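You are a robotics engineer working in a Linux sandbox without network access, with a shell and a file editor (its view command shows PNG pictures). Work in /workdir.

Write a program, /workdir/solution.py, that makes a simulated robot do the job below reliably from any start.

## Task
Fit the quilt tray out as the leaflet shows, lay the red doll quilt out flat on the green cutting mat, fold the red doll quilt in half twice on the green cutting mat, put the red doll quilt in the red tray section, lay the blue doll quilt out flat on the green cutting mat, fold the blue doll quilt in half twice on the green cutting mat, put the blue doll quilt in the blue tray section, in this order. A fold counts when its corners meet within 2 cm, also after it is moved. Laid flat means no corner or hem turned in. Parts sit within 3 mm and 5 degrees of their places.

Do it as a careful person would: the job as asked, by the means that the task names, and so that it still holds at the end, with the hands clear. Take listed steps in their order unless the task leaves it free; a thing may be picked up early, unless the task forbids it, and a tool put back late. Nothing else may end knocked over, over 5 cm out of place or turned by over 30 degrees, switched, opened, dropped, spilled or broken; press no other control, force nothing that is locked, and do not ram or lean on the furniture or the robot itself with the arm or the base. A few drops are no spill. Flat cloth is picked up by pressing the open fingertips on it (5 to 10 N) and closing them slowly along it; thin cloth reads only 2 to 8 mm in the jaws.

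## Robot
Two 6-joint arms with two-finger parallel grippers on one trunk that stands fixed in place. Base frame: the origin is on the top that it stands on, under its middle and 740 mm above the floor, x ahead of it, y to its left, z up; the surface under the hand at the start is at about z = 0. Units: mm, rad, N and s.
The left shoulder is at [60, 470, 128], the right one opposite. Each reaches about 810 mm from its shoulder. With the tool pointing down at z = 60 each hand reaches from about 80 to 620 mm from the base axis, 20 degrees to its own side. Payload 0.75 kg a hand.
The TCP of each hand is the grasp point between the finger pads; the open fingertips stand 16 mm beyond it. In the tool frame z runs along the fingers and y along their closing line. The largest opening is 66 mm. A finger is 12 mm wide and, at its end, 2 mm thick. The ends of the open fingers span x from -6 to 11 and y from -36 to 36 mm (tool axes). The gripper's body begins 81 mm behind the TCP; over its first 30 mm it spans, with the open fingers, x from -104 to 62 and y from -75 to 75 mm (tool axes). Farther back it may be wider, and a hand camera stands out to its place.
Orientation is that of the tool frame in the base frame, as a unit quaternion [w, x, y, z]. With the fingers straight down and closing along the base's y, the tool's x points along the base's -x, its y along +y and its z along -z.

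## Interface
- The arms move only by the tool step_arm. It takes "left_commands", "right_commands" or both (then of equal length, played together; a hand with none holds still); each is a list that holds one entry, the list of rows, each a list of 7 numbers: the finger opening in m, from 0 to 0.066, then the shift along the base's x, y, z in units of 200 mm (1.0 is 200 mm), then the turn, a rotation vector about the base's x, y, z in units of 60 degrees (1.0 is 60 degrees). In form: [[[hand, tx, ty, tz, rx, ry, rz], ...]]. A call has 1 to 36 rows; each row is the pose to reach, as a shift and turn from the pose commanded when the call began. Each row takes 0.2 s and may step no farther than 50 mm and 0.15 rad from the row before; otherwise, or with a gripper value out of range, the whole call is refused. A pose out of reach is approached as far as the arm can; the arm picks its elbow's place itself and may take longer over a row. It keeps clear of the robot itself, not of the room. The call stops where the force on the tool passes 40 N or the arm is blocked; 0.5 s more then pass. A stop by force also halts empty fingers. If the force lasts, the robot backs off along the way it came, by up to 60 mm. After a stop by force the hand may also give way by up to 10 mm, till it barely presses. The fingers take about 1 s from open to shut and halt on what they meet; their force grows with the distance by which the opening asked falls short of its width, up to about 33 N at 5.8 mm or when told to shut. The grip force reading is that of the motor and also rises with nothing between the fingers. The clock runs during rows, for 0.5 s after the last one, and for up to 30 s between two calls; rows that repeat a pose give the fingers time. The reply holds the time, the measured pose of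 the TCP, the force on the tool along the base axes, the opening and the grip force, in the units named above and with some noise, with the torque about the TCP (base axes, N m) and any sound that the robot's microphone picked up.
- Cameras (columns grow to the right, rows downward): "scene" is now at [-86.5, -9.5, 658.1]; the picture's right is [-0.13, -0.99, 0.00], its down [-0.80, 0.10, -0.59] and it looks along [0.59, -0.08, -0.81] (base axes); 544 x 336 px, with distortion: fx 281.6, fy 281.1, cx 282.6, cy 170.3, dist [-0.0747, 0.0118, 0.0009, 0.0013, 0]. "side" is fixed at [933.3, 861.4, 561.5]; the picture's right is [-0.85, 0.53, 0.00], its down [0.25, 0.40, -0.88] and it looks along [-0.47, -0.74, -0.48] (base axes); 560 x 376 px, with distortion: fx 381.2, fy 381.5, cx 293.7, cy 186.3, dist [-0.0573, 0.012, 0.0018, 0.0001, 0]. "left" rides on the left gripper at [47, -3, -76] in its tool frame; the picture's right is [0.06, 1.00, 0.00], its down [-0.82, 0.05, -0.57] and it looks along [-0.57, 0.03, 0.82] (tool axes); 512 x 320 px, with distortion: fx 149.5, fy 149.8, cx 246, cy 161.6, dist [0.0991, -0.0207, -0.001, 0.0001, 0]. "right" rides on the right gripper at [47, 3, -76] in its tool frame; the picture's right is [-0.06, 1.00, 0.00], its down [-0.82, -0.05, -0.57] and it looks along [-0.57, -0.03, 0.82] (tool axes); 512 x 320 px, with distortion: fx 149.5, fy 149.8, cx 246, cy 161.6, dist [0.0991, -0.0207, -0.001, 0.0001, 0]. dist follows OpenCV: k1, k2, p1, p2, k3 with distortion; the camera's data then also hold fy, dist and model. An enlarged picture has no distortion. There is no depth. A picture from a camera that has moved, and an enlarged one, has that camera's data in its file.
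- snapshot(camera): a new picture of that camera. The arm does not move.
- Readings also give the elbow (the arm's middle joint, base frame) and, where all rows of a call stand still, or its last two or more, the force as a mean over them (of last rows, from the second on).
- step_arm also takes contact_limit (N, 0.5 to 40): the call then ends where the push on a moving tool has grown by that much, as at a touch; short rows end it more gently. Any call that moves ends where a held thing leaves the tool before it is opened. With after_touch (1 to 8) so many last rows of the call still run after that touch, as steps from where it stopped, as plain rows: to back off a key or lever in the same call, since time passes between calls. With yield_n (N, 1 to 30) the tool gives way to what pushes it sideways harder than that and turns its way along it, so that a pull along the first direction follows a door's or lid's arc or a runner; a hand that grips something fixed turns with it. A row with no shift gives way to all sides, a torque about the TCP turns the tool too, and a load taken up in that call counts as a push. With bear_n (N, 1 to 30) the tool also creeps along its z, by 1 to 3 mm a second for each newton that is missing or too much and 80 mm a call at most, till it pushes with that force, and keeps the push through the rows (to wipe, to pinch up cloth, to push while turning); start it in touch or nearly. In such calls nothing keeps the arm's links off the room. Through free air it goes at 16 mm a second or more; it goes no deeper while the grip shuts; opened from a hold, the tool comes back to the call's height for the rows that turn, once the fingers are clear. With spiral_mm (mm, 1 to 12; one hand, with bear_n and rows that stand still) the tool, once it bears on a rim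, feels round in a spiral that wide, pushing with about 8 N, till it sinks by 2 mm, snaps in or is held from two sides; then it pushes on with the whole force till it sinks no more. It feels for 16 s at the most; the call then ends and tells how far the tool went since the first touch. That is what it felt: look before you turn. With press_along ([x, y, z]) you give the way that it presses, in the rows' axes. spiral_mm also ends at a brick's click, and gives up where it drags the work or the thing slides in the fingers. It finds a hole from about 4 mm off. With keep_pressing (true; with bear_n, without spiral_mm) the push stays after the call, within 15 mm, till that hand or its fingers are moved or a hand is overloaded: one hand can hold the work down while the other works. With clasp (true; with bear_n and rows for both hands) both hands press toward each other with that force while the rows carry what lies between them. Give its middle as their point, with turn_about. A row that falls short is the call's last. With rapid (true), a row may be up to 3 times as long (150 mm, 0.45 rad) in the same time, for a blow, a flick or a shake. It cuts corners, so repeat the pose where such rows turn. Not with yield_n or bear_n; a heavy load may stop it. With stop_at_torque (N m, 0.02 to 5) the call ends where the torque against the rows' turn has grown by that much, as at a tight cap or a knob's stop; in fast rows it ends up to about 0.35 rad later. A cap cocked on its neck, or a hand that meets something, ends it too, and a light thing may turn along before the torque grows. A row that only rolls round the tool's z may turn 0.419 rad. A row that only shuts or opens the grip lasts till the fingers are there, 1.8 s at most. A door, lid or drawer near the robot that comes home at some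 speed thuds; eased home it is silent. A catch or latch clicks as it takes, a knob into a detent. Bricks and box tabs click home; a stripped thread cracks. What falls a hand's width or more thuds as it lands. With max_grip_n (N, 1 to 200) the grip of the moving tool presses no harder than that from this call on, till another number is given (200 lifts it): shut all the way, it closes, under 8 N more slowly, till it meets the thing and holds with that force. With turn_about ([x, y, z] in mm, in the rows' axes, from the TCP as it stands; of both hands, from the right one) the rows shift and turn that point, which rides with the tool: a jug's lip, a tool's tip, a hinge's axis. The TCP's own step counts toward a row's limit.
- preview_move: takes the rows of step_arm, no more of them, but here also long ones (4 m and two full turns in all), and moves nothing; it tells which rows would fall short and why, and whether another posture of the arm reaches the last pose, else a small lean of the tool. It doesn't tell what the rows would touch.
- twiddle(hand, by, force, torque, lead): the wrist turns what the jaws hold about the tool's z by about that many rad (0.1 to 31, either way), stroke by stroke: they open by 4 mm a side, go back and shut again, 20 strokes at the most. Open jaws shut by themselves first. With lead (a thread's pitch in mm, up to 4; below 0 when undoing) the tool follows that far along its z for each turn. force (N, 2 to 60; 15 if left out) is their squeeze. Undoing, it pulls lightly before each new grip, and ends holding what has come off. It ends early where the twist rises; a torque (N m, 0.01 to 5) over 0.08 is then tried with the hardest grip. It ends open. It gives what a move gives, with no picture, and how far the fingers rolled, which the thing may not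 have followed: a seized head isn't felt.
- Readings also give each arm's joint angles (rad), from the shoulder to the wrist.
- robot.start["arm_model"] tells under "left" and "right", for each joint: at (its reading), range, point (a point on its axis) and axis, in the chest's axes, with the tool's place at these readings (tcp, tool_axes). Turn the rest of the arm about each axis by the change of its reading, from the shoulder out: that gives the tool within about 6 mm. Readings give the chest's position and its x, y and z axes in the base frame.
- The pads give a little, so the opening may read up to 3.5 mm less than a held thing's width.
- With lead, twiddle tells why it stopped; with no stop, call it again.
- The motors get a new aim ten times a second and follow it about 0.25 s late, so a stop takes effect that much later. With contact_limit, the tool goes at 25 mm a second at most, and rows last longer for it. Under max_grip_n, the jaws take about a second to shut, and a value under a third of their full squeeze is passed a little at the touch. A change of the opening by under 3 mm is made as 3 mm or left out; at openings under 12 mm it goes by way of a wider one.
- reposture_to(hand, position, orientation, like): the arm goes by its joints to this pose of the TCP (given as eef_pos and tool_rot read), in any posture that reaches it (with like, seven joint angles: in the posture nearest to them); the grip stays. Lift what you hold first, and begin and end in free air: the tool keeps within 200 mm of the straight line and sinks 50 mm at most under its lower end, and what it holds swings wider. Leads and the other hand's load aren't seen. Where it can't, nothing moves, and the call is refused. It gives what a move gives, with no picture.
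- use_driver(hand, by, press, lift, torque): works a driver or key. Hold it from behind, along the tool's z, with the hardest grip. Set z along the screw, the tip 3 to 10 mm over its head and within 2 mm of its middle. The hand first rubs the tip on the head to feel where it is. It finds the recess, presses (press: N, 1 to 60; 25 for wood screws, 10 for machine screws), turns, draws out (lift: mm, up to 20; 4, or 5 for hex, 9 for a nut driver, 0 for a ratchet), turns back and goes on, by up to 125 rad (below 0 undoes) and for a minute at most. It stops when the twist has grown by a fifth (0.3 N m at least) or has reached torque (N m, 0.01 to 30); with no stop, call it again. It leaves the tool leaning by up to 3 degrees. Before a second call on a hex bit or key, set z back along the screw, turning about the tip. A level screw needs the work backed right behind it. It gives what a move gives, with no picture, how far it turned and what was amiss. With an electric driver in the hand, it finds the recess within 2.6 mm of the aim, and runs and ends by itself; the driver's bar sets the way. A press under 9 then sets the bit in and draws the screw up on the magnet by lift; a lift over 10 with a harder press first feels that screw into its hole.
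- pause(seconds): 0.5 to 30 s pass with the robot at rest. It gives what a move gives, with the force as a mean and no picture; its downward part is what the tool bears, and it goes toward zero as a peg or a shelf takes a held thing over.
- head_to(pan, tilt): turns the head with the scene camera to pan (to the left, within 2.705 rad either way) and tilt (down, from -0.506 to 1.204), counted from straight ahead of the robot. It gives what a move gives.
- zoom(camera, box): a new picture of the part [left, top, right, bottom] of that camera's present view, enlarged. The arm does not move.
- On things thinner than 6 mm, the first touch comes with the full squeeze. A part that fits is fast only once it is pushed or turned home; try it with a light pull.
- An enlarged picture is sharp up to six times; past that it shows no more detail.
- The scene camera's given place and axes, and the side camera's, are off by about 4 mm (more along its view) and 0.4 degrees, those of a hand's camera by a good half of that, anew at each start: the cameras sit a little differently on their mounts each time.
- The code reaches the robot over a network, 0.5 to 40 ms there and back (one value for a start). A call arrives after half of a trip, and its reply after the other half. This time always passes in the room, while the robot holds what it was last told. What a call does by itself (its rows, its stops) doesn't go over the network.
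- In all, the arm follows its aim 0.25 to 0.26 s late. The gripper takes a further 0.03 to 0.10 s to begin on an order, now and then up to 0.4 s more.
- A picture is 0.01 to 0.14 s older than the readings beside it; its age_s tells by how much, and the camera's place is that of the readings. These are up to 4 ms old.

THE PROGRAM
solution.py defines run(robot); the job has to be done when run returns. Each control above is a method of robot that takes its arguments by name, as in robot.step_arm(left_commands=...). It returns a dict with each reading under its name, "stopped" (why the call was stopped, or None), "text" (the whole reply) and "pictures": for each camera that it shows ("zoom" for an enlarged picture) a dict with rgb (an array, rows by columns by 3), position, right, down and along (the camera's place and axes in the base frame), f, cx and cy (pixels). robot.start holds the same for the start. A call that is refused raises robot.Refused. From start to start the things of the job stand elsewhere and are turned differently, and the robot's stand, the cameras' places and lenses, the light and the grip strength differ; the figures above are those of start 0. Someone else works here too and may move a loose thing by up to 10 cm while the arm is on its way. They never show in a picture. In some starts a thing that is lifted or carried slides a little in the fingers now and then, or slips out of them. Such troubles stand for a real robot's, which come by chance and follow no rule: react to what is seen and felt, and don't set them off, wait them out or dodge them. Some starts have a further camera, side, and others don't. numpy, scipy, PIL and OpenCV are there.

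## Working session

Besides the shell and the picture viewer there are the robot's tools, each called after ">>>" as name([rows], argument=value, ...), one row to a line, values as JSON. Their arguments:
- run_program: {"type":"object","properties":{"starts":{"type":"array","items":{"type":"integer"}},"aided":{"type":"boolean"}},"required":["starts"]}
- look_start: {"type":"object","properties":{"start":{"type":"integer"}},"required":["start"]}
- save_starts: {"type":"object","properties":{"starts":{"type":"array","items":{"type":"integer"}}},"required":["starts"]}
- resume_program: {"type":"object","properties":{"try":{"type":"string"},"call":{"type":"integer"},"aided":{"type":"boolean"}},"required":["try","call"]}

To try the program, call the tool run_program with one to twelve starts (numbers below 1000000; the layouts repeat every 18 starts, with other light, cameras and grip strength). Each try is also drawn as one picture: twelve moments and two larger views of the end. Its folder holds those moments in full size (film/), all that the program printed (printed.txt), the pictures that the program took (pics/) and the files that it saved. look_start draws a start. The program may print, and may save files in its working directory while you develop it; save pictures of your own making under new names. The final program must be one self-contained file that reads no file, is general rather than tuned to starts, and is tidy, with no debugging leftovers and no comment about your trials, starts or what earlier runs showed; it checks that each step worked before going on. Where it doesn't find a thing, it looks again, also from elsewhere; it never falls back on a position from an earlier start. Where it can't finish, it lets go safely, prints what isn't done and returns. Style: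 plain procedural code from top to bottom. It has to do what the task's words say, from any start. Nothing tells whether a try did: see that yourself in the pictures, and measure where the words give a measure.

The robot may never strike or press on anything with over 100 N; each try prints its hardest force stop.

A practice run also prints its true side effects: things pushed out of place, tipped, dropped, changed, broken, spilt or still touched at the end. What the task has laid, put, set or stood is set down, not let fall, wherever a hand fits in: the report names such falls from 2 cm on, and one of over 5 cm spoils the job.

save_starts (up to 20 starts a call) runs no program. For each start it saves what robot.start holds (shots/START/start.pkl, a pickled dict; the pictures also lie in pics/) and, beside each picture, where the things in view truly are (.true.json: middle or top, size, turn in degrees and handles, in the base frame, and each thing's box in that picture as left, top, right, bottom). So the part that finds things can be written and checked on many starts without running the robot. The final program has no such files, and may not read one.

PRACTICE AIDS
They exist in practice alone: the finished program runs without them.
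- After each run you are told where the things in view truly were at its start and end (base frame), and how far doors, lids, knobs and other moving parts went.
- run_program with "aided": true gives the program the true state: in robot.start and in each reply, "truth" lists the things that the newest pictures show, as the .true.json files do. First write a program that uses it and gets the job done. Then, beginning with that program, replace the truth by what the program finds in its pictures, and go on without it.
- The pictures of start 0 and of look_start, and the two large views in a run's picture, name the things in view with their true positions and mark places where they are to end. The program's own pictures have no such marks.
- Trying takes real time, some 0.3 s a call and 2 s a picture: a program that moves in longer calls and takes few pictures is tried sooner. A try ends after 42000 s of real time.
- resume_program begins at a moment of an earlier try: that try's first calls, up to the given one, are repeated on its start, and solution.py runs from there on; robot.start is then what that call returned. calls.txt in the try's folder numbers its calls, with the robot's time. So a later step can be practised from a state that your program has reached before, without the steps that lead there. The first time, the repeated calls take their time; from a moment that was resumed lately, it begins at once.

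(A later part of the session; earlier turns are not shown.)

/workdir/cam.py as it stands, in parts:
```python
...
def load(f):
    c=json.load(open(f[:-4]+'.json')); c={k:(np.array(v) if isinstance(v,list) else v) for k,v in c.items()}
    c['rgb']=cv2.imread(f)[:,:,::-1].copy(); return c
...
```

```bash
cd /workdir && cat exp/dev.py exp/cl.py exp/cl2.py exp/cl3.py; cat build.sh mk.sh lib.py show.py mkresume.py; cat exp/resume_state.py | cut -c1-200
```

```text
# ---- dev hooks
import time, pickle
np.set_printoptions(precision=1,suppress=True,linewidth=200)
LOG=[]; CAMS=[]
def log(*a):
    with open('log.txt','a') as f: print('[%d %.0fs]'%(len(LOG),state['readings']['t']),*a,file=f)
def fmt(p): return '(%.1f %.1f %.1f | %.1f %.1f %.1f)'%(*p[:3],*np.degrees(p[3:]))
_call=call
def call(name,**kw):
    t=time.time(); r=_call(name,**kw)
    LOG.append(dict(name=name,kw=kw,wall=time.time()-t,r={k:v for k,v in r.items() if k!='pictures'}))
    return r
_move=move
def move(ways,**kw):
    r=_move(ways,**kw)
    for h,w in ways.items():
        g=np.atleast_2d(w)[-1]; log('  move',h,fmt(g),'err',fmt(where(h)-g),'F',state['readings'][h+'_wrist_force'],'gap',gap(h),(r or '')[:90])
    return r
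_hold=hold_still
def hold_still(hands,rows=1,**kw):
    r=_hold(hands,rows,**kw)
    for h in hands: log('  hold',h,kw,fmt(where(h)),'F',state['readings'][h+'_wrist_force'],'gap',gap(h),state['readings'][h+'_gripper_force'],(r or '')[:90])
    return r
def _keep(name,c):
    CAMS.append(dict(n=len(LOG),name=name,cam={k:v for k,v in c.items() if k!='rgb'},tools={h:true_tool(h) for h in HANDS},gap={h:gap(h) for h in HANDS},mat=state.get('mat'),truth=state['readings'].get('truth'),tag=state.get('tag')))
    log('  pic',len(CAMS)-1,name)
    return c
_snap,_zoom=snapshot,zoom
def snapshot(name): return _keep(name,_snap(name))
def zoom(name,points): return _keep(name,_zoom(name,points))
_corr=corrected
def corrected(name,camera): return camera if name=='side' else _corr(name,camera)
def side(points):
    if 'side' in state['robot'].start['pictures']:
        state['mounts']['side']=(state['robot'].start['pictures']['side'],None,None)
        v=state['mounts']['side'][0]; px=project(v,points); lo=np.clip(px.min(0),0,[500,330]); hi=np.clip(px.max(0),lo+40,[560,376])
        return _keep('side',call('zoom',camera='side',box=[int(x) for x in (*lo,*hi)])['pictures']['zoom'])
def truth(name): return [t for t in state['readings'].get('truth',[]) if t['name']==name]
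def dump():
    pickle.dump(dict(log=LOG,cams=CAMS,state={k:v for k,v in state.items() if k not in('robot','readings','mounts')}),open('log.pkl','wb'))
def variant(n): return int(round(state['robot'].start['pictures']['scene']['f']*10))%n
def guarded(fn):
    def run(robot):
        import traceback
        w=time.time(); begin(robot)
        try: fn()
        except Exception: log(traceback.format_exc()); print(traceback.format_exc()[-300:])
        dump(); print('wall %.0f sim %.0f'%(time.time()-w,state['readings']['t']))
    return run
def ffmt(f): return 'None' if f is None else '[%.1f %.1f %.1f | yaw %.1f tilt %.1f %.1f]'%(*f[:3,3],np.degrees(yaw_of(f)),*np.degrees(f[2,:2]))
_settle=settle
def settle(goals,**kw):
    n=len(LOG); _settle(goals,**kw)
    for h,g in goals.items(): log('  settle',h,len(LOG)-n,'calls',fmt(g),'err',fmt(where(h)-g))
_fit=fit_edges
def fit_edges(cams,shape,frame,*a,**kw):
    f,q=_fit(cams,shape,frame,*a,**kw); log('    fit r%.0f'%shape['radius'],len(cams),'q %.2f'%q,ffmt(f),'moved',fmt(twist_between(frame,f))); return f,q
def traced(name):
    fn=globals()[name]
    def g(*a,**kw):
        log(name,'...',*[x['name'] if isinstance(x,dict) and 'name' in x else x for x in a if isinstance(x,(str,float,int)) or (isinstance(x,dict) and 'name' in x)])
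        r=fn(*a,**kw)
        log(name,'->',*[(ffmt(x) if getattr(x,'shape',0)==(4,4) else str(x)[:200] if not isinstance(x,(dict,list)) else type(x).__name__) for x in (r if isinstance(r,tuple) else (r,))]); return r
    globals()[name]=g
for _n in ('find_part','take','line_up','push_home','part_at_seat','fit_part'): traced(_n)
def start_number():
    p=state['robot'].start['pictures']
    return {(281.6, 149.5): 0, (288.4, 149.5): 1, (272.3, 149.5): 2, (240.3, 149.5): 3, (292.6, 149.5): 4, (297.2, 149.5): 5, (305.5, 149.5): 6, (259.3, 149.5): 7, (284.0, 149.5): 8, (282.7, 149.5): 9, (308.4, 149.5): 10, (276.9, 149.5): 11, (253.9, 149.5): 12, (288.3, 149.5): 13, (265.3, 149.5): 14, (262.9, 149.5): 15, (299.9, 149.5): 16, (242.8, 149.5): 17}.get((round(p['scene']['f'],2),round(p['left']['f'],2)),-1)
NAMES={'red':'red doll quilt','blue':'blue doll quilt'}
def peek(colour,pics=True,tag=''):
    state['tag']=tag
    zoom('scene',square_around(state['mat']+[0,20,0],250))
    q=truth(NAMES[colour]); m=truth('green cutting mat')
    if m: state['off']=state['mat'][:2]-m[0]['top'][:2]
    if not q: log('not seen'); return None
    q=q[0]; C=np.array(q['own_corners']); C[:,:2]+=state['off']
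    if pics: side(square_around(np.array(q['centre']),170,q['centre'][2]))
    log('PEEK',tag,C.round().astype(int).tolist(),'sides',np.linalg.norm(C-np.roll(C,-1,0),axis=1),'open',q['lies_open'],'top',q['top_z'],{k:v for k,v in q.items() if k not in('name','centre','corners','own_corners','lies_open','top_z','box')})
    return C
def pinch(poses,opening=50,rows=4,press=7,high=110):
    for h in poses: state['opening'][h]=opening
    move({h:[raised(where(h),max(0,high-where(h)[2])),raised(p,high),raised(p,40)] for h,p in poses.items()})
    move({h:raised(p,10) for h,p in poses.items()},step=12,rest=1)
    for h in poses:
        hold_still([h],6,bear_n=press,press_along=[0,0,-1])
        r=call('step_arm',**{h+'_commands':[[[o/1000,0,0,0,0,0,0] for o in np.linspace(opening,0,rows+1)[1:]]]},bear_n=press,press_along=[0,0,-1])
        state['opening'][h]=0
        log('  closed',h,fmt(where(h)),'gap',gap(h),state['readings'][h+'_wrist_force'],r['stopped'])
def facing(tips,tilt=0.0,level=False):
    line=tips['left'][:2]-tips['right'][:2]; al=bearing(line)
    inward=np.clip((245-np.linalg.norm(line))/230,0,0.75); out={}
    for h in HANDS:
        ahead=al-np.pi*(h=='left'); base=heading(ahead)*inward+tilt*heading(al-np.pi/2)
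        away=heading(ahead) if level else heading(outward(h,tips[h]))
        for extra in np.arange(0,1.2,0.02):
            p=np.r_[tips[h],ahead,base+away*extra]
            if wrist_distance(h,p)<WRIST_REACH: break
        out[h]=p
    return out
def pair(x,y,z,span,tilt=0.4):
    return facing({h:np.array([x,y+SIDE[h]*span/2,z]) for h in HANDS},tilt)
def stretch(most=262):
    while span()<most-6:
        before=span(); u=unit(where('left')[:3]-where('right')[:3]); d=min(10,(most-before)/2)
        move({h:where(h)+np.r_[SIDE[h]*u*d,0,0,0] for h in HANDS},step=5)
        log('stretch',before,span())
        if span()-before<0.8*d:
            move({h:where(h)-np.r_[SIDE[h]*u*8,0,0,0] for h in HANDS},step=5); break
    return span()
def go(pairs,**kw): return move({h:[p[h] for p in pairs] for h in HANDS},**kw)
def span(): return np.linalg.norm(where('left')[:3]-where('right')[:3])
def let_go(hands,opening=24,back=60):
    grip(hands,opening,rows=2)
    move({h:[np.r_[where(h)[:3]-back*tool_axes(where(h))[:,2],where(h)[3:]]] for h in hands},step=15)
def lay(y,sp,x0=550,x1=240,L=285,tilt=0.5,step=25):
    go([pair(x0,y,L+25,sp)])
    go([pair(x0-(x0-x1)*np.sin(t),y,12+(L-12)*np.cos(t),sp,tilt) for t in np.linspace(0.1,np.pi/2,10)],step=step,rest=1)
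def corner_grasps(a,b,inward,inset=20,deep=12):
    u=unit(a-b)
    return facing({'left':at_height(a-u*inset+inward*deep,0),'right':at_height(b+u*inset+inward*deep,0)},level=True)
def up(hands,by=90): move({h:raised(where(h),by) for h in hands},step=20)
def cycle(C,my,tag):
    a,b,c,d=far_pair(C)
    pinch(corner_grasps(a,b,unit(c+d-a-b))); snapshot('left'); snapshot('right')
    up(HANDS); sp=span()
    go([pair(500,my+20,320,sp)]); sp=stretch(); peek('red',tag='hang'+tag)
    lay(my+20,sp); peek('red',tag='laid'+tag)
    let_go(HANDS); park(); return peek('red',tag='released'+tag)
def fold_one(C,tag='',short=12,tilt=0.5,height=0.5):
    a,b,c,d=far_pair(C); inward=unit(c+d-a-b)
    G=corner_grasps(a,b,inward); pinch(G)
    u=unit(d-c); T={'left':d-u*20-inward*short,'right':c+u*20-inward*short}
    way=[]
    for t in np.linspace(0.25,np.pi,12):
        f=(1-np.cos(t))/2
        way.append(facing({h:at_height(G[h][:2]*(1-f)+T[h]*f,18+np.sin(t)*height*(np.linalg.norm(G[h][:2]-T[h])-36)) for h in HANDS},tilt*f))
    go(way,step=20,rest=1); peek('red',tag='fold1 held'+tag)
    let_go(HANDS); park(); return peek('red',tag='fold1'+tag)
def far_pair(C):
    k=int(np.argmax((C+np.roll(C,-1,0))[:,0])); a,b,c,d=np.roll(C,-k,0)[:,:2]
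    return (a,b,c,d) if a[1]>b[1] else (b,a,d,c)   # far left, far right, near right, near left
def first_lay(my):
    C=peek('red',tag='start')
    pinch({'left':reaching('left',at_height(C[2]+[-16,14,0],0),-1.0,level=True),'right':reaching('right',at_height(C[3]+[14,14,0],0),1.1,level=True)})
    move({h:raised(where(h),90) for h in HANDS},step=20)
    go([pair(340,my+110,280,165)])
    go([pair(480,my+20,320,165)])
    sp=stretch(); lay(my+20,sp,x1=260); let_go(HANDS); park()
    return peek('red',tag='first')
BITE=16; OPEN=30
def hem_grasps(a,b,inward,inset=18):
    return corner_grasps(a,b,inward,inset,BITE-OPEN/2)
def lay2(y,sp,ell,x1,drag=50,tilt=0.4,step=25):
    x0=x1+ell+drag
    go([pair(x0,y,ell+25,sp,tilt)],rest=2); go([pair(x0,y,ell+18,sp,tilt)])
    pts=[(40,ell-8),(110,ell-30),(0.78*ell,0.72*ell),(1.05*ell,0.4*ell),(ell+drag-12,30),(ell+drag,12)]
    go([pair(x0-dx,y,z,sp,tilt) for dx,z in pts],step=step,rest=1)
def cycle2(C,my,tag,depth=None):
    a,b,c,d=far_pair(C); w=np.linalg.norm(a-b); depth=275 if w>285 else 300
    pinch(hem_grasps(a,b,unit(c+d-a-b)),OPEN,2)
    up(HANDS); sp=span()
    go([pair(500,my+28,320,sp)]); sp=stretch(575-depth-42); peek('red',tag='hang'+tag)
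    lay2(my+28,sp,depth-BITE-2,245); peek('red',tag='laid'+tag)
    let_go(HANDS); park(); return peek('red',tag='released'+tag)
def fold1(C,tag='',short=20,tilt=0.45,height=0.42):
    a,b,c,d=far_pair(C); inward=unit(c+d-a-b)
    G=hem_grasps(a,b,inward); pinch(G,OPEN,2)
    u=unit(d-c); T={'left':d-u*20-inward*short,'right':c+u*20-inward*short}
    way=[]
    for t in np.linspace(0.25,np.pi,12):
        f=(1-np.cos(t))/2
        way.append(facing({h:at_height(G[h][:2]*(1-f)+T[h]*f,18+np.sin(t)*height*np.linalg.norm(G[h][:2]-T[h])) for h in HANDS},tilt*f))
    go(way,step=20,rest=1); peek('red',tag='fold1 held'+tag)
    let_go(HANDS); park(); return peek('red',tag='fold1'+tag)
def fold2(C,tag='',short=20,height=0.42,bite=20,opening=36):
    o=np.argsort(-C[:,1]); L=C[o[:2],:2].mean(0); R=C[o[2:],:2].mean(0); u=unit(R-L); n=turned(u,np.pi/2)
    h='left'; p=L+n*60+u*(bite-opening/2); t_=R+n*60-u*short; yaw=bearing(n)
    G=reaching(h,at_height(p,0),yaw,level=True); pinch({h:G},opening,2); snapshot(h)
    way=[]
    for t in np.linspace(0.25,np.pi,12):
        f=(1-np.cos(t))/2
        way.append(reaching(h,at_height(p*(1-f)+t_*f,18+14*f+np.sin(t)*height*np.linalg.norm(p-t_)),yaw,reach=590))
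    move({h:way[:5]},step=20); peek('red',tag='fold2 mid'+tag)
    move({h:way[5:]},step=20,rest=1); peek('red',tag='fold2 held'+tag)
    grip([h],30,rows=2); peek('red',tag='fold2 open'+tag)
    now=where(h); move({h:[reaching(h,now[:3]+[*(u*20),15],yaw,reach=590),reaching(h,now[:3]+[*(u*20),70],yaw,reach=590)]},step=12)
    park(); return peek('red',tag='fold2'+tag),u,n
def stow(C,u,n,bite=24,opening=42,along=55):
    find_tray(); T=state['tray']; mid=placed(T,[-104,0,0])[:2]; log('section',mid)
    h='right'; K=C[:,:2].mean(0); p=K+n*along-u*(bite-opening/2)
    G=reaching(h,at_height(p,0),bearing(n),level=True); pinch({h:G},opening,2); snapshot(h); peek('red',tag='stow pinched')
    up([h],70); peek('red',tag='stow lifted')
    yaw=yaw_of(T); v=heading(yaw+np.pi/2); c=mid-heading(yaw)*(69-along)
    move({h:[raised(G,215),np.r_[c+v*30,215,yaw,v*0.3]]},step=25,rest=2)
    def pk(tag):
        state['tag']=tag; zoom('scene',square_around(mid,150)); side(square_around(mid,150,40)); q=truth(NAMES['red'])
        if q: log('PEEK',tag,q[0]['own_corners'],q[0]['centre'],q[0]['top_z'])
    pk('stow over')
    move({h:[np.r_[c+v*s,z,yaw,v*l] for s,z,l in ((30,150,0.3),(10,125,0.4),(-25,90,0.45),(-50,55,0.45),(-55,36,0.45))]},step=15,rest=1); pk('stow down')
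    grip([h],28,rows=2); pk('stow open')
    move({h:raised(where(h),80)},step=15); park(); pk('stowed')

def scoop(h,edge,u,lean,bite,clear=10,steps=5,press=6,sink=3,high=110):
    """edge point, u inward unit vector"""
    w=(bite+clear)/np.cos(lean); yaw=outward(h,edge)+wrap(bearing(u)+np.pi/2-outward(h,edge),np.pi)
    p=np.r_[edge+u*(bite-w/2*np.cos(lean)),w/2*np.sin(lean),yaw,u*lean]
    state['opening'][h]=w
    move({h:[raised(where(h),max(0,high-where(h)[2])),raised(p,high),raised(p,45)]})
    move({h:raised(p,10)},step=12,rest=1)
    hold_still([h],6,bear_n=press,press_along=[0,0,-1]); snapshot(h); side(square_around(edge,60,10))
    rows=[]
    for f in np.linspace(0,1,2*steps+1)[1:]:
        rows.append([w*(1-f)/1000,*(u*f*w/2*np.cos(lean)/200),-f*(w/2*np.sin(lean)+sink)/200,0,0,0])
    r=call('step_arm',**{h+'_commands':[rows+[rows[-1]]*2]}); state['opening'][h]=0
    log('  closed',h,fmt(where(h)),'want',edge+u*bite,'gap',gap(h),state['readings'][h+'_wrist_force'],r['stopped']); snapshot(h); side(square_around(edge,60,10))
    return np.r_[edge+u*bite,0,yaw,u*lean]
def fold2(C,tag='',short=26,height=0.42,bite=22,lean=0.42,along=55):
    o=np.argsort(-C[:,1]); L=C[o[:2],:2].mean(0); R=C[o[2:],:2].mean(0); u=unit(R-L); n=turned(u,np.pi/2)
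    h='left'; G=scoop(h,L+n*along,u,lean,bite); p=G[:2]; t_=R+n*along-u*short; yaw=G[3]
    way=[]
    for t in np.linspace(0.25,np.pi,12):
        f=(1-np.cos(t))/2; q=reaching(h,at_height(p*(1-f)+t_*f,18+12*f+np.sin(t)*height*np.linalg.norm(p-t_)),yaw,reach=590)
        if f<0.3: q[4:]=u*lean*(1-f/0.3)
        way.append(q)
    move({h:way[:5]},step=20); peek('red',tag='fold2 mid'+tag)
    move({h:way[5:]},step=20,rest=1); peek('red',tag='fold2 held'+tag)
    grip([h],34); peek('red',tag='fold2 open'+tag)
    now=where(h); move({h:[reaching(h,now[:3]+[*(u*15),20],yaw,reach=590),reaching(h,now[:3]+[*(u*15),70],yaw,reach=590)]},step=12)
    park(); return peek('red',tag='fold2'+tag),u,n
def stow(C,u,n,bite=26,lean=0.5,along=55):
    find_tray(); T=state['tray']; mid=placed(T,[-104,0,0])[:2]; log('section',mid)
    h='right'; K=C[:,:2].mean(0); K=K+u*((C[:,:2]-K)@u).max()
    G=scoop(h,K+n*along,-u,lean,bite); peek('red',tag='stow pinched')
    up([h],70); peek('red',tag='stow lifted')
    yaw=yaw_of(T); v=heading(yaw+np.pi/2); c=mid-heading(yaw)*(69-along)
    move({h:[raised(G,215),np.r_[c+v*30,215,yaw,v*0.3]]},step=25,rest=2)
    def pk(tag):
        state['tag']=tag; zoom('scene',square_around(mid,150)); side(square_around(mid,150,40)); q=truth(NAMES['red'])
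        if q: log('PEEK',tag,q[0]['own_corners'],q[0]['centre'],q[0]['top_z'])
    pk('stow over')
    move({h:[np.r_[c+v*s,z,yaw,v*l] for s,z,l in ((30,150,0.3),(10,125,0.4),(-20,90,0.45),(-42,55,0.45),(-45,30,0.4))]},step=15,rest=1); pk('stow down')
    grip([h],28); pk('stow open')
    move({h:raised(where(h),80)},step=15); park(); pk('stowed')
def watch(p,tag): state['tag']=tag; zoom('left',square_around(p,45,0).tolist()+square_around(p,45,55).tolist())
def scoop2(h,edge,u,lean,bite,w,press=4,steps=6,sink=0,look=True,high=70):
< truncated lines 247-266 >
...-F),'SPREAD %.0f'%max(np.linalg.norm(a-b) for a in d for b in d))
    return F,u,n,C
def scoop4(h,edge,u,bite,w,pin=18,most=0.8,press=4,high=70,steps=12):
    yaw=outward(h,edge)+wrap(bearing(u)+np.pi/2-outward(h,edge),np.pi)
    def at(w):
        l=min(most,np.arcsin(min(1,pin/max(w,1)))); return np.r_[edge+u*(bite-w/2*np.cos(l)),w/2*np.sin(l),yaw,u*l]
    p=at(w); state['opening'][h]=w
    move({h:[raised(where(h),max(0,high-where(h)[2])),raised(p,high),raised(p,35)]})
    move({h:raised(p,7)},step=12,rest=1)
    hold_still([h],8,bear_n=press,press_along=[0,0,-1])
    def outer(): q=where(h); l=np.hypot(*q[4:]); return np.r_[(q[:2]-edge)@u-gap(h)/2*np.cos(l),q[2]-gap(h)/2*np.sin(l)]
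    log('  outer',outer()); side(square_around(edge,60,10))
    ws=np.linspace(w,12,steps+1); off=np.r_[where(h)[:3]-p[:3],0,0,0]
    poses=[at(x)+off for x in ws]; rows=rows_along(h,poses)
    for r,x in zip(rows,ws[1:]): r[0]=x/1000
    rows+=[[0.0]+rows[-1][1:]]
    r=call('step_arm',**{h+'_commands':[rows]}); state['opening'][h]=0
    log('  closed gap',gap(h),'outer',outer(),state['readings'][h+'_wrist_force'],r['stopped'])
    if r['stopped']: hold_still([h],2)
    side(square_around(edge,60,10))
    return at(12)
def relay(h,G,u,p,w,ell=150):
    yaw=G[3]; lean=np.hypot(*G[4:])
    move({h:[reaching(h,np.r_[G[:2]+u*s,z],yaw,l) for s,z,l in ((0,40,lean),(15,100,0.4),(20,150,0.3),(20,ell+50,0.3))]},step=20,rest=3); peek('red',tag='hang'); log('gap',gap(h))
    k=ell/150
    move({h:[np.r_[p+u*s*k,z*k,yaw,u*l] for s,z,l in ((150,190,0.4),(150,150,0.4),(120,125,0.45),(60,85,0.5),(15,40,0.5),(0,22,0.5))]},step=18,rest=1); pack('down',False)
    grip([h],w); pack('open',False)
    move({h:[np.r_[where(h)[:3]-70*tool_axes(where(h))[:,2],where(h)[3:]]]},step=15); return pack('back')
def fold1(C,tag='',short=28,tilt=0.45,height=0.42,shift=9):
    a,b,c,d=far_pair(C); inward=unit(c+d-a-b)
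    G=hem_grasps(a,b,inward); pinch(G,OPEN,2)
    u=unit(d-c); T={'left':d-u*(19-shift)-inward*short,'right':c+u*(19+shift)-inward*short}
    way=[]
    for t in np.linspace(0.25,np.pi,12):
        f=(1-np.cos(t))/2
        way.append(facing({h:at_height(G[h][:2]*(1-f)+T[h]*f,18+np.sin(t)*height*np.linalg.norm(G[h][:2]-T[h])) for h in HANDS},tilt*f))
    go(way,step=20,rest=1); peek('red',False,tag='fold1 held'+tag)
    let_go(HANDS); park(); return peek('red',tag='fold1'+tag)
def fold2r(C,short=26,height=0.42,bite=24,along=50):
    o=np.argsort(C[:,1]); R=C[o[:2],:2].mean(0); L=C[o[2:],:2].mean(0); u=unit(L-R); n=turned(u,-np.pi/2)
    h='right'; G=scoop4(h,R+n*along,u,bite,38,pin=11,most=0.45,steps=8); p=G[:2]; t_=L+n*along-u*short; yaw=G[3]
    way=[]
    for t in np.linspace(0.25,np.pi,12):
        f=(1-np.cos(t))/2; q=reaching(h,at_height(p*(1-f)+t_*f,18+12*f+np.sin(t)*height*np.linalg.norm(p-t_)),yaw,reach=590)
        if f<0.3: q[4:]=u*0.45*(1-f/0.3)
        way.append(q)
    move({h:way[:5]},step=20); peek('red',tag='fold2 mid')
    move({h:way[5:]},step=20,rest=1); peek('red',tag='fold2 held')
    grip([h],34); peek('red',tag='fold2 open')
    now=where(h); move({h:[reaching(h,now[:3]+[*(u*15),20],yaw,reach=590),reaching(h,now[:3]+[*(u*15),70],yaw,reach=590)]},step=12)
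    park()
def packr(tag,pics=True):
    C=peek('red',pics,tag); q=truth(NAMES['red'])[0]; B=np.array(q['corners'])[:,:2]+state['off']
    o=np.argsort(B[:,1]); F=B[o[:2]].mean(0); R=B[o[2:]].mean(0); u=unit(R-F); n=turned(u,-np.pi/2); rel(C,u,n,tag)
    return F,u,n,C
def rel(C,u,n,tag):
    o=state.setdefault('order',np.argsort(C[:,2])); d=C[o,:2]-C[o[0],:2]
    log('REL',tag,'along',(d@u)[1:],'across',(d@n)[1:],'SPREAD %.0f'%max(np.linalg.norm(a-b) for a in d for b in d))
def stowr(F,u,n,bite=46,along=0):
    find_tray(); T=state['tray']; mid=placed(T,[-104,0,0])[:2]; log('section',mid); h='right'
    G=scoop4(h,F+n*along,u,bite,62); yaw=G[3]; packr('pinched',False)
    move({h:[np.r_[G[:2]+u*s,z,yaw,u*l] for s,z,l in ((0,40,0.8),(15,100,0.5),(20,150,0.4),(20,215,0.4))]},step=20,rest=1); peek('red',tag='hang')
    v=heading(yaw_of(T)+np.pi/2); yaw+=wrap(bearing(v)-bearing(u)); p=mid-v*(74-bite)+heading(yaw_of(T))*along
    def pk(tag):
        state['tag']=tag; zoom('scene',square_around(mid,150)); side(square_around(mid,150,40)); q=truth(NAMES['red'])
        if q: C=np.array(q[0]['own_corners']); log('PEEK',tag,C.tolist(),q[0]['centre'],q[0]['top_z']); rel(C,v,turned(v,-np.pi/2),tag)
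    move({h:np.r_[p+v*70,215,yaw,v*0.3]},step=25,rest=2); pk('over')
    move({h:[np.r_[p+v*s,z,yaw,v*l] for s,z,l in ((70,135,0.3),(55,110,0.4),(25,75,0.45),(5,45,0.45),(0,28,0.45))]},step=15,rest=1); pk('down')
    grip([h],38); pk('open')
    move({h:[np.r_[where(h)[:3]-70*tool_axes(where(h))[:,2],where(h)[3:]]]},step=15); park(); pk('stowed')
BITE=26; OPEN=38
def hem_pinch(a,b,u,inset=20,bite=BITE,w=OPEN,press=5):
    G=corner_grasps(a,b,u,inset,bite-w/2)
    for h in HANDS: state['opening'][h]=w
    move({h:[raised(where(h),max(0,80-where(h)[2])),raised(G[h],80),raised(G[h],30)] for h in HANDS})
    move({h:raised(G[h],9) for h in HANDS},step=12,rest=1)
    for h in HANDS: hold_still([h],6,bear_n=press,press_along=[0,0,-1])
    rows=[[w*(1-f)/1000,*(u*f*w/2/200),0,0,0,0] for f in np.linspace(0,1,7)[1:]]
    r=call('step_arm',**{h+'_commands':[rows+[rows[-1]]] for h in HANDS})
    for h in HANDS: state['opening'][h]=0
    if r['stopped']: hold_still(HANDS,1)
    log('  closed',[gap(h) for h in HANDS],r['stopped'])
    return corner_grasps(a,b,u,inset,bite)
ARC=((0.03,0.09),(0.12,0.22),(0.3,0.35),(0.5,0.39),(0.7,0.33),(0.88,0.19),(0.97,0.08),(1,0))
def fold1(C,tag='',short=BITE,tilt=0.45,shift=9):
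    a,b,c,d=far_pair(C); inward=unit(c+d-a-b)
    G=hem_pinch(a,b,inward)
    def way(c,d):
        u=unit(d-c); T={'left':d-u*(21-shift)-inward*short,'right':c+u*(21+shift)-inward*short}
        return [facing({h:at_height(G[h][:2]*(1-f)+T[h]*f,18*f+z*np.linalg.norm(G[h][:2]-T[h])) for h in HANDS},tilt*f) for f,z in ARC]
    go(way(c,d)[:5],step=20); C=peek('red',False,tag='fold1 mid'); c,d=[C[np.argmin(np.linalg.norm(C-np.r_[p,0],axis=1)),:2] for p in (c,d)]
    go(way(c,d)[5:],step=20,rest=1); peek('red',False,tag='fold1 held'+tag)
    let_go(HANDS); park(); return peek('red',tag='fold1'+tag)
def fold2r(C,short=28,bite=26,along=50):
    o=np.argsort(C[:,1]); R=C[o[:2],:2].mean(0); L=C[o[2:],:2].mean(0); u=unit(L-R); n=turned(u,-np.pi/2)
    h='right'; G=scoop4(h,R+n*along,u,bite,40,pin=11,most=0.45,steps=8); p=G[:2]; yaw=G[3]
    def way(L):
        t_=L+n*along-u*short; out=[]
        for f,z in ARC:
            q=reaching(h,at_height(p*(1-f)+t_*f,8+24*f+z*np.linalg.norm(p-t_)),yaw,reach=590)
            if f<0.3: q[4:]=u*0.45*(1-f/0.3)
            out.append(q)
        return out
    move({h:way(L)[:5]},step=20); C=peek('red',tag='fold2 mid'); L=C[o[2:],:2].mean(0)
    move({h:way(L)[5:]},step=20,rest=1); peek('red',tag='fold2 held')
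    grip([h],34); peek('red',tag='fold2 open')
    now=where(h); move({h:[reaching(h,now[:3]+[*(u*15),20],yaw,reach=590),reaching(h,now[:3]+[*(u*15),70],yaw,reach=590)]},step=12)
    park()
def fold2t(C,arc,short=28,bite=26,along=70,pics=(2,4,6)):
    o=np.argsort(C[:,1]); R=C[o[:2],:2].mean(0); L=C[o[2:],:2].mean(0); u=unit(L-R); n=turned(u,-np.pi/2)
    h='right'; G=scoop4(h,R+n*along,u,bite,40,pin=11,most=0.45,steps=8); p=G[:2]; yaw=G[3]
    for k,(f,z) in enumerate(arc):
        t_=L+n*along-u*short; q=reaching(h,at_height(p*(1-f)+t_*f,8+24*f+z*np.linalg.norm(p-t_)),yaw,reach=590)
        if f<0.3: q[4:]=u*0.45*(1-f/0.3)
        move({h:q},step=20)
        if k in pics: C=peek('red',tag='fold2 %d'%k); L=C[o[2:],:2].mean(0)
    peek('red',tag='fold2 held')
    grip([h],34)
    now=where(h); move({h:[reaching(h,now[:3]+[*(u*15),20],yaw,reach=590),reaching(h,now[:3]+[*(u*15),70],yaw,reach=590)]},step=12)
    park()
def stowc(C,u,n,g=3,lean_end=-0.2,opening=26):
    find_tray(); T=state['tray']; h='right'; d=unit(n-u); K=C[:,:2].mean(0); G=np.r_[K+d*27,0,bearing(d),0,0]
    pinch({h:G},66,6,press=4); rel(peek('red',False,'pinched'),u,n,'pinched')
    mid=placed(T,[-104,0,0])[:2]; corner=placed(T,[-195,-98,0])[:2]; ex,ey=heading(yaw_of(T)),heading(yaw_of(T)+np.pi/2); v=unit(ex+ey); yaw=bearing(v); log('corner',corner)
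    move({h:[np.r_[G[:2]+d*s,z,G[3],d*l] for s,z,l in ((5,40,0),(30,110,0.1),(70,180,0.2),(80,265,0.2))]},step=20)
    def pk(tag,close=False):
        state['tag']=tag; zoom('scene',square_around(mid,150)); side(square_around(corner+v*50,70,30) if close else square_around(mid,150,60)); q=truth(NAMES['red'])
        if q: C=np.array(q[0]['own_corners']); log('PEEK',tag,(C-np.r_[corner-state['off'],0]).round().tolist(),q[0]['top_z']); rel(C,-ey,ex,tag)
    p=corner+v*(27+g*1.414); q=p+v*24
    move({h:np.r_[q+v*170,265,yaw,v*0.2]},step=25,rest=2); pk('over')
    move({h:[np.r_[q+v*s,z,yaw,v*l] for s,z,l in ((170,192,0.2),(135,176,0.3),(85,150,0.35),(40,110,0.3),(12,65,0.2),(0,28,0.1))]},step=15,rest=1); pk('down')
    move({h:np.r_[p,16,yaw,v*lean_end]},step=8,rest=1); pk('dragged',True)
    grip([h],opening); pk('open',True)
    move({h:[np.r_[where(h)[:3]-70*tool_axes(where(h))[:,2],where(h)[3:]]]},step=10); snapshot(h); park(); pk('stowed',True); pk('stowed')
def stowd(C,u,n,gu=14,gn=17,opening=44):
    find_tray(); T=state['tray']; h='right'; d=unit(n-u); K=C[:,:2].mean(0); G=np.r_[K+d*27,0,bearing(d),0,0]
    pinch({h:G},66,6,press=4); rel(peek('red',False,'pinched'),u,n,'pinched')
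    mid=placed(T,[-104,0,0])[:2]; corner=placed(T,[-195,-98,0])[:2]; ex,ey=heading(yaw_of(T)),heading(yaw_of(T)+np.pi/2); v=unit(ex+ey); yaw=bearing(v); log('corner',corner)
    move({h:[np.r_[G[:2]+d*s,z,G[3],d*l] for s,z,l in ((5,40,0),(30,110,0.1),(70,180,0.2),(80,265,0.2))]},step=20)
    def pk(tag,pics=True):
        state['tag']=tag; zoom('scene',square_around(mid,150)); q=truth(NAMES['red'])
        if pics: side(square_around(mid,110,30))
        if q: C=np.array(q[0]['own_corners']); D=C-np.r_[corner-state['off'],0]; B=np.array(q[0]['corners'])[:,:2]+state['off']-corner; log('PEEK',tag,np.c_[D[:,:2]@ex,D[:,:2]@ey,D[:,2]].round().astype(int).tolist(),'extent',(B@ex).max().round(),(B@ey).max().round(),q[0]['top_z']); rel(C,-ey,ex,tag)
        return (B@ey).max()
    p=corner+v*27+ex*gn+ey*gu; q=p+v*8
    move({h:np.r_[q+v*170,265,yaw,v*0.2]},step=25,rest=1)
    move({h:[np.r_[q+v*s,z,yaw,v*l] for s,z,l in ((170,192,0.2),(135,176,0.3),(85,150,0.35),(40,110,0.3),(12,65,0.2),(-8,20,0.0))]},step=15,rest=1); pk('down',False)
    grip([h],opening); pk('open',False)
    move({h:raised(where(h),70)},step=10); park(); back=pk('stowed')
    return pk,corner,ex,ey,back
def jog(pk,corner,ex,ey,start,ends):
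    h='right'; state['opening'][h]=56; P=lambda s,z,l=0.12:np.r_[corner+ex*88+ey*s,z,bearing(ey),-ey*0+ey*l]
    move({h:[P(start,110),P(start,60)]}); move({h:P(start,11)},step=8,rest=1); snapshot(h)
    for e in ends:
        move({h:P(e,11)},step=5,rest=1); pk('push %d'%e,False)
        move({h:P(e+18,12)},step=5,rest=1); pk('eased %d'%e,False)
    move({h:P(e+18,90)},step=12); park(); pk('end')
#!/bin/bash
# build.sh expN  -> dev build ; build.sh -> final build
cd /workdir
if [ -z "$1" ]; then cat src/*.py > solution.py; else cat src/*.py exp/dev.py exp/$1.py > solution.py; fi
python3 -c "import ast;ast.parse(open('solution.py').read())" && wc -l solution.py
#!/bin/bash
cd /workdir; cat exp/resume_state.py exp/cl.py exp/cl2.py exp/cl3.py exp/$1_.py > exp/$1.py; ./build.sh $1
# offline access to the sources
import glob,pickle,json,os,sys
for _f in sorted(glob.glob('/workdir/src/[0-8]*.py')): exec(compile(open(_f).read(),_f,'exec'))
np.set_printoptions(precision=2,suppress=True,linewidth=200)
from mont import mont
def loadpic(f):
    c=json.load(open(f[:-4]+'.json')); c={k:(np.array(v) if isinstance(v,list) else v) for k,v in c.items()}
    c['rgb']=cv2.imread(f)[:,:,::-1].copy(); return c
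def loadrun(run):
    D=pickle.load(open(run+'/log.pkl','rb'))
    F=[f for f in sorted(glob.glob(run+'/pics/*.png'),key=lambda f:int(os.path.basename(f).split('_')[0])) if '/000_' not in f]
    F=F[len(F)-len(D['cams']):]
    for f,c in zip(F,D['cams']): c['file']=f
    return D
def camof(c): return {**c['cam'],'rgb':cv2.imread(c['file'])[:,:,::-1].copy()}
# show.py run [names] [first last] : montage of a run's pictures, labelled by tag
import sys
from lib import *
run=sys.argv[1]; names=sys.argv[2].split(',') if len(sys.argv)>2 else None
lo,hi=(int(sys.argv[3]),int(sys.argv[4])) if len(sys.argv)>4 else (17,999)
cols=int(sys.argv[5]) if len(sys.argv)>5 else 4
D=loadrun(run); ims=[]
for k,c in enumerate(D['cams']):
    if lo<=k<=hi and (names is None or names==['all'] or c['name'] in names):
        im=cv2.imread(c['file']); cv2.putText(im,'%d %s'%(k,c['tag']),(4,22),0,0.8,(0,255,255),2); ims.append(im)
mont('tmp/m.png',ims,cols,1600//cols,int(1600//cols*0.68)); print(len(ims))
# mkresume.py run -> exp/resume_state.py (calibration of that run, for resume_program)
import sys,pickle,base64,zlib
st=pickle.load(open(sys.argv[1]+'/log.pkl','rb'))['state']
keep={k:st[k] for k in st if k in ('offsets','doubt','mat','scene error','mat colour','tray','divider','fitted','off','backdrop')}
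open('exp/resume_state.py','w').write('''
def restore():
    import base64,zlib
    state.update(pickle.loads(zlib.decompress(base64.b64decode(%r))))
    for h in HANDS: state['opening'][h]=gap(h) if gap(h)>10 else 0.0
    for n in ('scene',*HANDS): snapshot(n)
_begin=begin
def begin(robot):
    class R: start={**robot.start,'pictures':{h:None for h in HANDS}}
    _begin(R); state['robot']=robot
def side(points):
    if 'side' not in state['mounts']: state['mounts']['side']=(call('snapshot',camera='side')['pictures']['side'],None,None); _keep('side',state['mounts']['side'][0])
    v=state['mounts']['side'][0]; px=project(v,points); lo=np.clip(px.min(0),0,[500,330]); hi=np.clip(px.max(0),lo+40,[560,376])
    return _keep('side',call('zoom',camera='side',box=[int(x) for x in (*lo,*hi)])['pictures']['zoom'])
'''%base64.b64encode(zlib.compress(pickle.dumps(keep))))

def restore():
    import base64,zlib
    state.update(pickle.loads(zlib.decompress(base64.b64decode(b'eJyFmHk01H3Yxm0RbZJWYgqRypaytNyTkCg8SJEtW7IbM0SUbSw1ZZuiVGREG6HNEt9JooT2knhSEQ8VUZI8esv9e855/+i87/zhHMd8net339f1ub7nFyVyVHyewMQnkqvCEQv
    for h in HANDS: state['opening'][h]=gap(h) if gap(h)>10 else 0.0
    for n in ('scene',*HANDS): snapshot(n)
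_begin=begin
def begin(robot):
    class R: start={**robot.start,'pictures':{h:None for h in HANDS}}
    _begin(R); state['robot']=robot
def side(points):
    if 'side' not in state['mounts']: state['mounts']['side']=(call('snapshot',camera='side')['pictures']['side'],None,None); _keep('side',state['mounts']['side'][0])
    v=state['mounts']['side'][0]; px=project(v,points); lo=np.clip(px.min(0),0,[500,330]); hi=np.clip(px.max(0),lo+40,[560,376])
    return _keep('side',call('zoom',camera='side',box=[int(x) for x in (*lo,*hi)])['pictures']['zoom'])
```

View /workdir/start0/pics/000_scene.png

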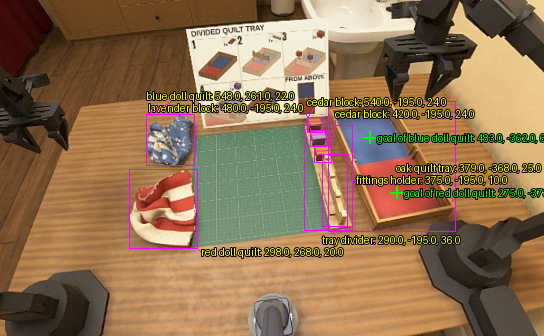

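```bash
cd /workdir && python3 - <<'E'
import json,glob
for s in range(18):
    f=sorted(glob.glob(f'shots/{s}/pics/*scene*.true.json'))[0]
    T=json.load(open(f))
    T=T if isinstance(T,list) else T.get('things',T)
    for t in T:
        if 'quilt' in t['name'] and 'tray' not in t['name'] and 'goal' not in t['name']:
            print(s,t['name'][:4],[round(x) for x in t['centre']],[[round(x) for x in c] for c in t['own_corners']],t['lies_open'],t['top_z'])
print(t)
E
ls runs; ls runs/013 runs/013/*; cat mont.py
```

```text
0 red  [298, 268, 20] [[296, 264, 3], [377, 326, 10], [418, 199, 22], [221, 178, 3]] 0.35 68.0
0 blue [548, 261, 22] [[460, 265, 3], [576, 327, 3], [668, 245, 9], [546, 264, 74]] 0.28 74.0
1 red  [298, 268, 20] [[296, 264, 3], [377, 326, 10], [418, 199, 22], [221, 178, 3]] 0.35 68.0
1 blue [548, 261, 22] [[460, 265, 3], [576, 327, 3], [668, 245, 9], [546, 264, 74]] 0.28 74.0
2 red  [298, 218, 20] [[296, 214, 3], [377, 276, 10], [418, 149, 22], [221, 128, 3]] 0.35 68.0
2 blue [548, 211, 22] [[460, 215, 3], [576, 277, 3], [668, 195, 9], [546, 214, 74]] 0.28 74.0
3 red  [298, 218, 20] [[296, 214, 3], [377, 276, 10], [418, 149, 22], [221, 128, 3]] 0.35 68.0
3 blue [548, 211, 22] [[460, 215, 3], [576, 277, 3], [668, 195, 9], [546, 214, 74]] 0.28 74.0
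4 red  [298, 218, 20] [[296, 214, 3], [377, 276, 10], [418, 149, 22], [221, 128, 3]] 0.35 68.0
4 blue [548, 211, 22] [[460, 215, 3], [576, 277, 3], [668, 195, 9], [546, 214, 74]] 0.28 74.0
5 red  [298, 268, 20] [[296, 264, 3], [377, 326, 10], [418, 199, 22], [221, 178, 3]] 0.35 68.0
5 blue [548, 261, 22] [[460, 265, 3], [576, 327, 3], [668, 245, 9], [546, 264, 74]] 0.28 74.0
6 red  [298, 218, 20] [[296, 214, 3], [377, 276, 10], [418, 149, 22], [221, 128, 3]] 0.35 68.0
6 blue [548, 211, 22] [[460, 215, 3], [576, 277, 3], [668, 195, 9], [546, 214, 74]] 0.28 74.0
7 red  [298, 268, 20] [[296, 264, 3], [377, 326, 10], [418, 199, 22], [221, 178, 3]] 0.35 68.0
7 blue [548, 261, 22] [[460, 265, 3], [576, 327, 3], [668, 245, 9], [546, 264, 74]] 0.28 74.0
8 red  [298, 268, 20] [[296, 264, 3], [377, 326, 10], [418, 199, 22], [221, 178, 3]] 0.35 68.0
8 blue [548, 261, 22] [[460, 265, 3], [576, 327, 3], [668, 245, 9], [546, 264, 74]] 0.28 74.0
9 red  [298, 218, 20] [[296, 214, 3], [377, 276, 10], [418, 149, 22], [221, 128, 3]] 0.35 68.0
9 blue [548, 211, 22] [[460, 215, 3], [576, 277, 3], [668, 195, 9], [546, 214, 74]] 0.28 74.0
10 red  [298, 268, 20] [[296, 264, 3], [377, 326, 10], [418, 199, 22], [221, 178, 3]] 0.35 68.0
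10 blue [548, 261, 22] [[460, 265, 3], [576, 327, 3], [668, 245, 9], [546, 264, 74]] 0.28 74.0
11 red  [298, 218, 20] [[296, 214, 3], [377, 276, 10], [418, 149, 22], [221, 128, 3]] 0.35 68.0
11 blue [548, 211, 22] [[460, 215, 3], [576, 277, 3], [668, 195, 9], [546, 214, 74]] 0.28 74.0
12 red  [298, 268, 20] [[296, 264, 3], [377, 326, 10], [418, 199, 22], [221, 178, 3]] 0.35 68.0
12 blue [548, 261, 22] [[460, 265, 3], [576, 327, 3], [668, 245, 9], [546, 264, 74]] 0.28 74.0
13 red  [298, 268, 20] [[296, 264, 3], [377, 326, 10], [418, 199, 22], [221, 178, 3]] 0.35 68.0
13 blue [548, 261, 22] [[460, 265, 3], [576, 327, 3], [668, 245, 9], [546, 264, 74]] 0.28 74.0
14 red  [298, 268, 20] [[296, 264, 3], [377, 326, 10], [418, 199, 22], [221, 178, 3]] 0.35 68.0
14 blue [548, 261, 22] [[460, 265, 3], [576, 327, 3], [668, 245, 9], [546, 264, 74]] 0.28 74.0
15 red  [298, 218, 20] [[296, 214, 3], [377, 276, 10], [418, 149, 22], [221, 128, 3]] 0.35 68.0
15 blue [548, 211, 22] [[460, 215, 3], [576, 277, 3], [668, 195, 9], [546, 214, 74]] 0.28 74.0
16 red  [298, 218, 20] [[296, 214, 3], [377, 276, 10], [418, 149, 22], [221, 128, 3]] 0.35 68.0
16 blue [548, 211, 22] [[460, 215, 3], [576, 277, 3], [668, 195, 9], [546, 214, 74]] 0.28 74.0
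17 red  [298, 218, 20] [[296, 214, 3], [377, 276, 10], [418, 149, 22], [221, 128, 3]] 0.35 68.0
17 blue [548, 211, 22] [[460, 215, 3], [576, 277, 3], [668, 195, 9], [546, 214, 74]] 0.28 74.0
{'name': 'quilt tray leaflet', 'centre': [690.0, -100.0, 133.0], 'size': [420.0, 193.0, 265.0], 'yaw': -90.0, 'tilt': 0, 'foot_top_z': [0.0, 265.0], 'box': [228, 47, 351, 134]}
002_start0
003_start0
004_start0
004_start1
005_start0
005_start12
005_start14
005_start15
005_start19
005_start2
005_start22
005_start24
005_start3
005_start31
005_start7
005_start9
006_start0
006_start2
007_start0
007_start1
007_start10
007_start11
007_start2
007_start3
007_start4
007_start5
007_start6
007_start7
007_start8
007_start9
008_start12
008_start13
008_start15
008_start17
008_start2
008_start3
008_start4
008_start9
009_start4
010_start4
011_start20
011_start21
011_start23
011_start25
011_start26
011_start27
011_start28
011_start29
011_start30
011_start32
012_start0
013_start0
014_start0
015_start0
016_start0
017_start0
018_start0
019_start0
020_start0
021_start0
022_start0
023_start0
024_start0
025_start0
026_start0
027_start0
028_start0
029_start0
030_start0
import cv2,sys,numpy as np
def mont(out,files,cols=3,w=544,h=336,label=True):
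    ims=[]
    for f in files:
        im=cv2.imread(f) if isinstance(f,str) else f
        s=min(w/im.shape[1],h/im.shape[0])
        im=cv2.resize(im,None,fx=s,fy=s,interpolation=cv2.INTER_AREA if s<1 else cv2.INTER_CUBIC)
        c=np.zeros((h,w,3),np.uint8); c[:min(h,im.shape[0]),:min(w,im.shape[1])]=im[:h,:w]
        if label and isinstance(f,str): cv2.putText(c,f.split('/')[-1][:-4],(3,14),0,0.5,(0,255,255),1)
        ims.append(c)
    while len(ims)%cols: ims.append(np.zeros((h,w,3),np.uint8))
    cv2.imwrite(out,np.vstack([np.hstack(ims[i:i+cols]) for i in range(0,len(ims),cols)]))
if __name__=='__main__':
    cols=int(sys.argv[1]); w=int(sys.argv[2]); h=int(sys.argv[3])
    mont('tmp/m.png',sys.argv[4:],cols,w,h)ls: cannot access 'runs/013': No such file or directory
ls: cannot access 'runs/013/*': No such file or directory
```

```bash
cd /workdir && python3 show.py runs/013_start0 scene,left,right,side 0 60 5
```

```text
38
```

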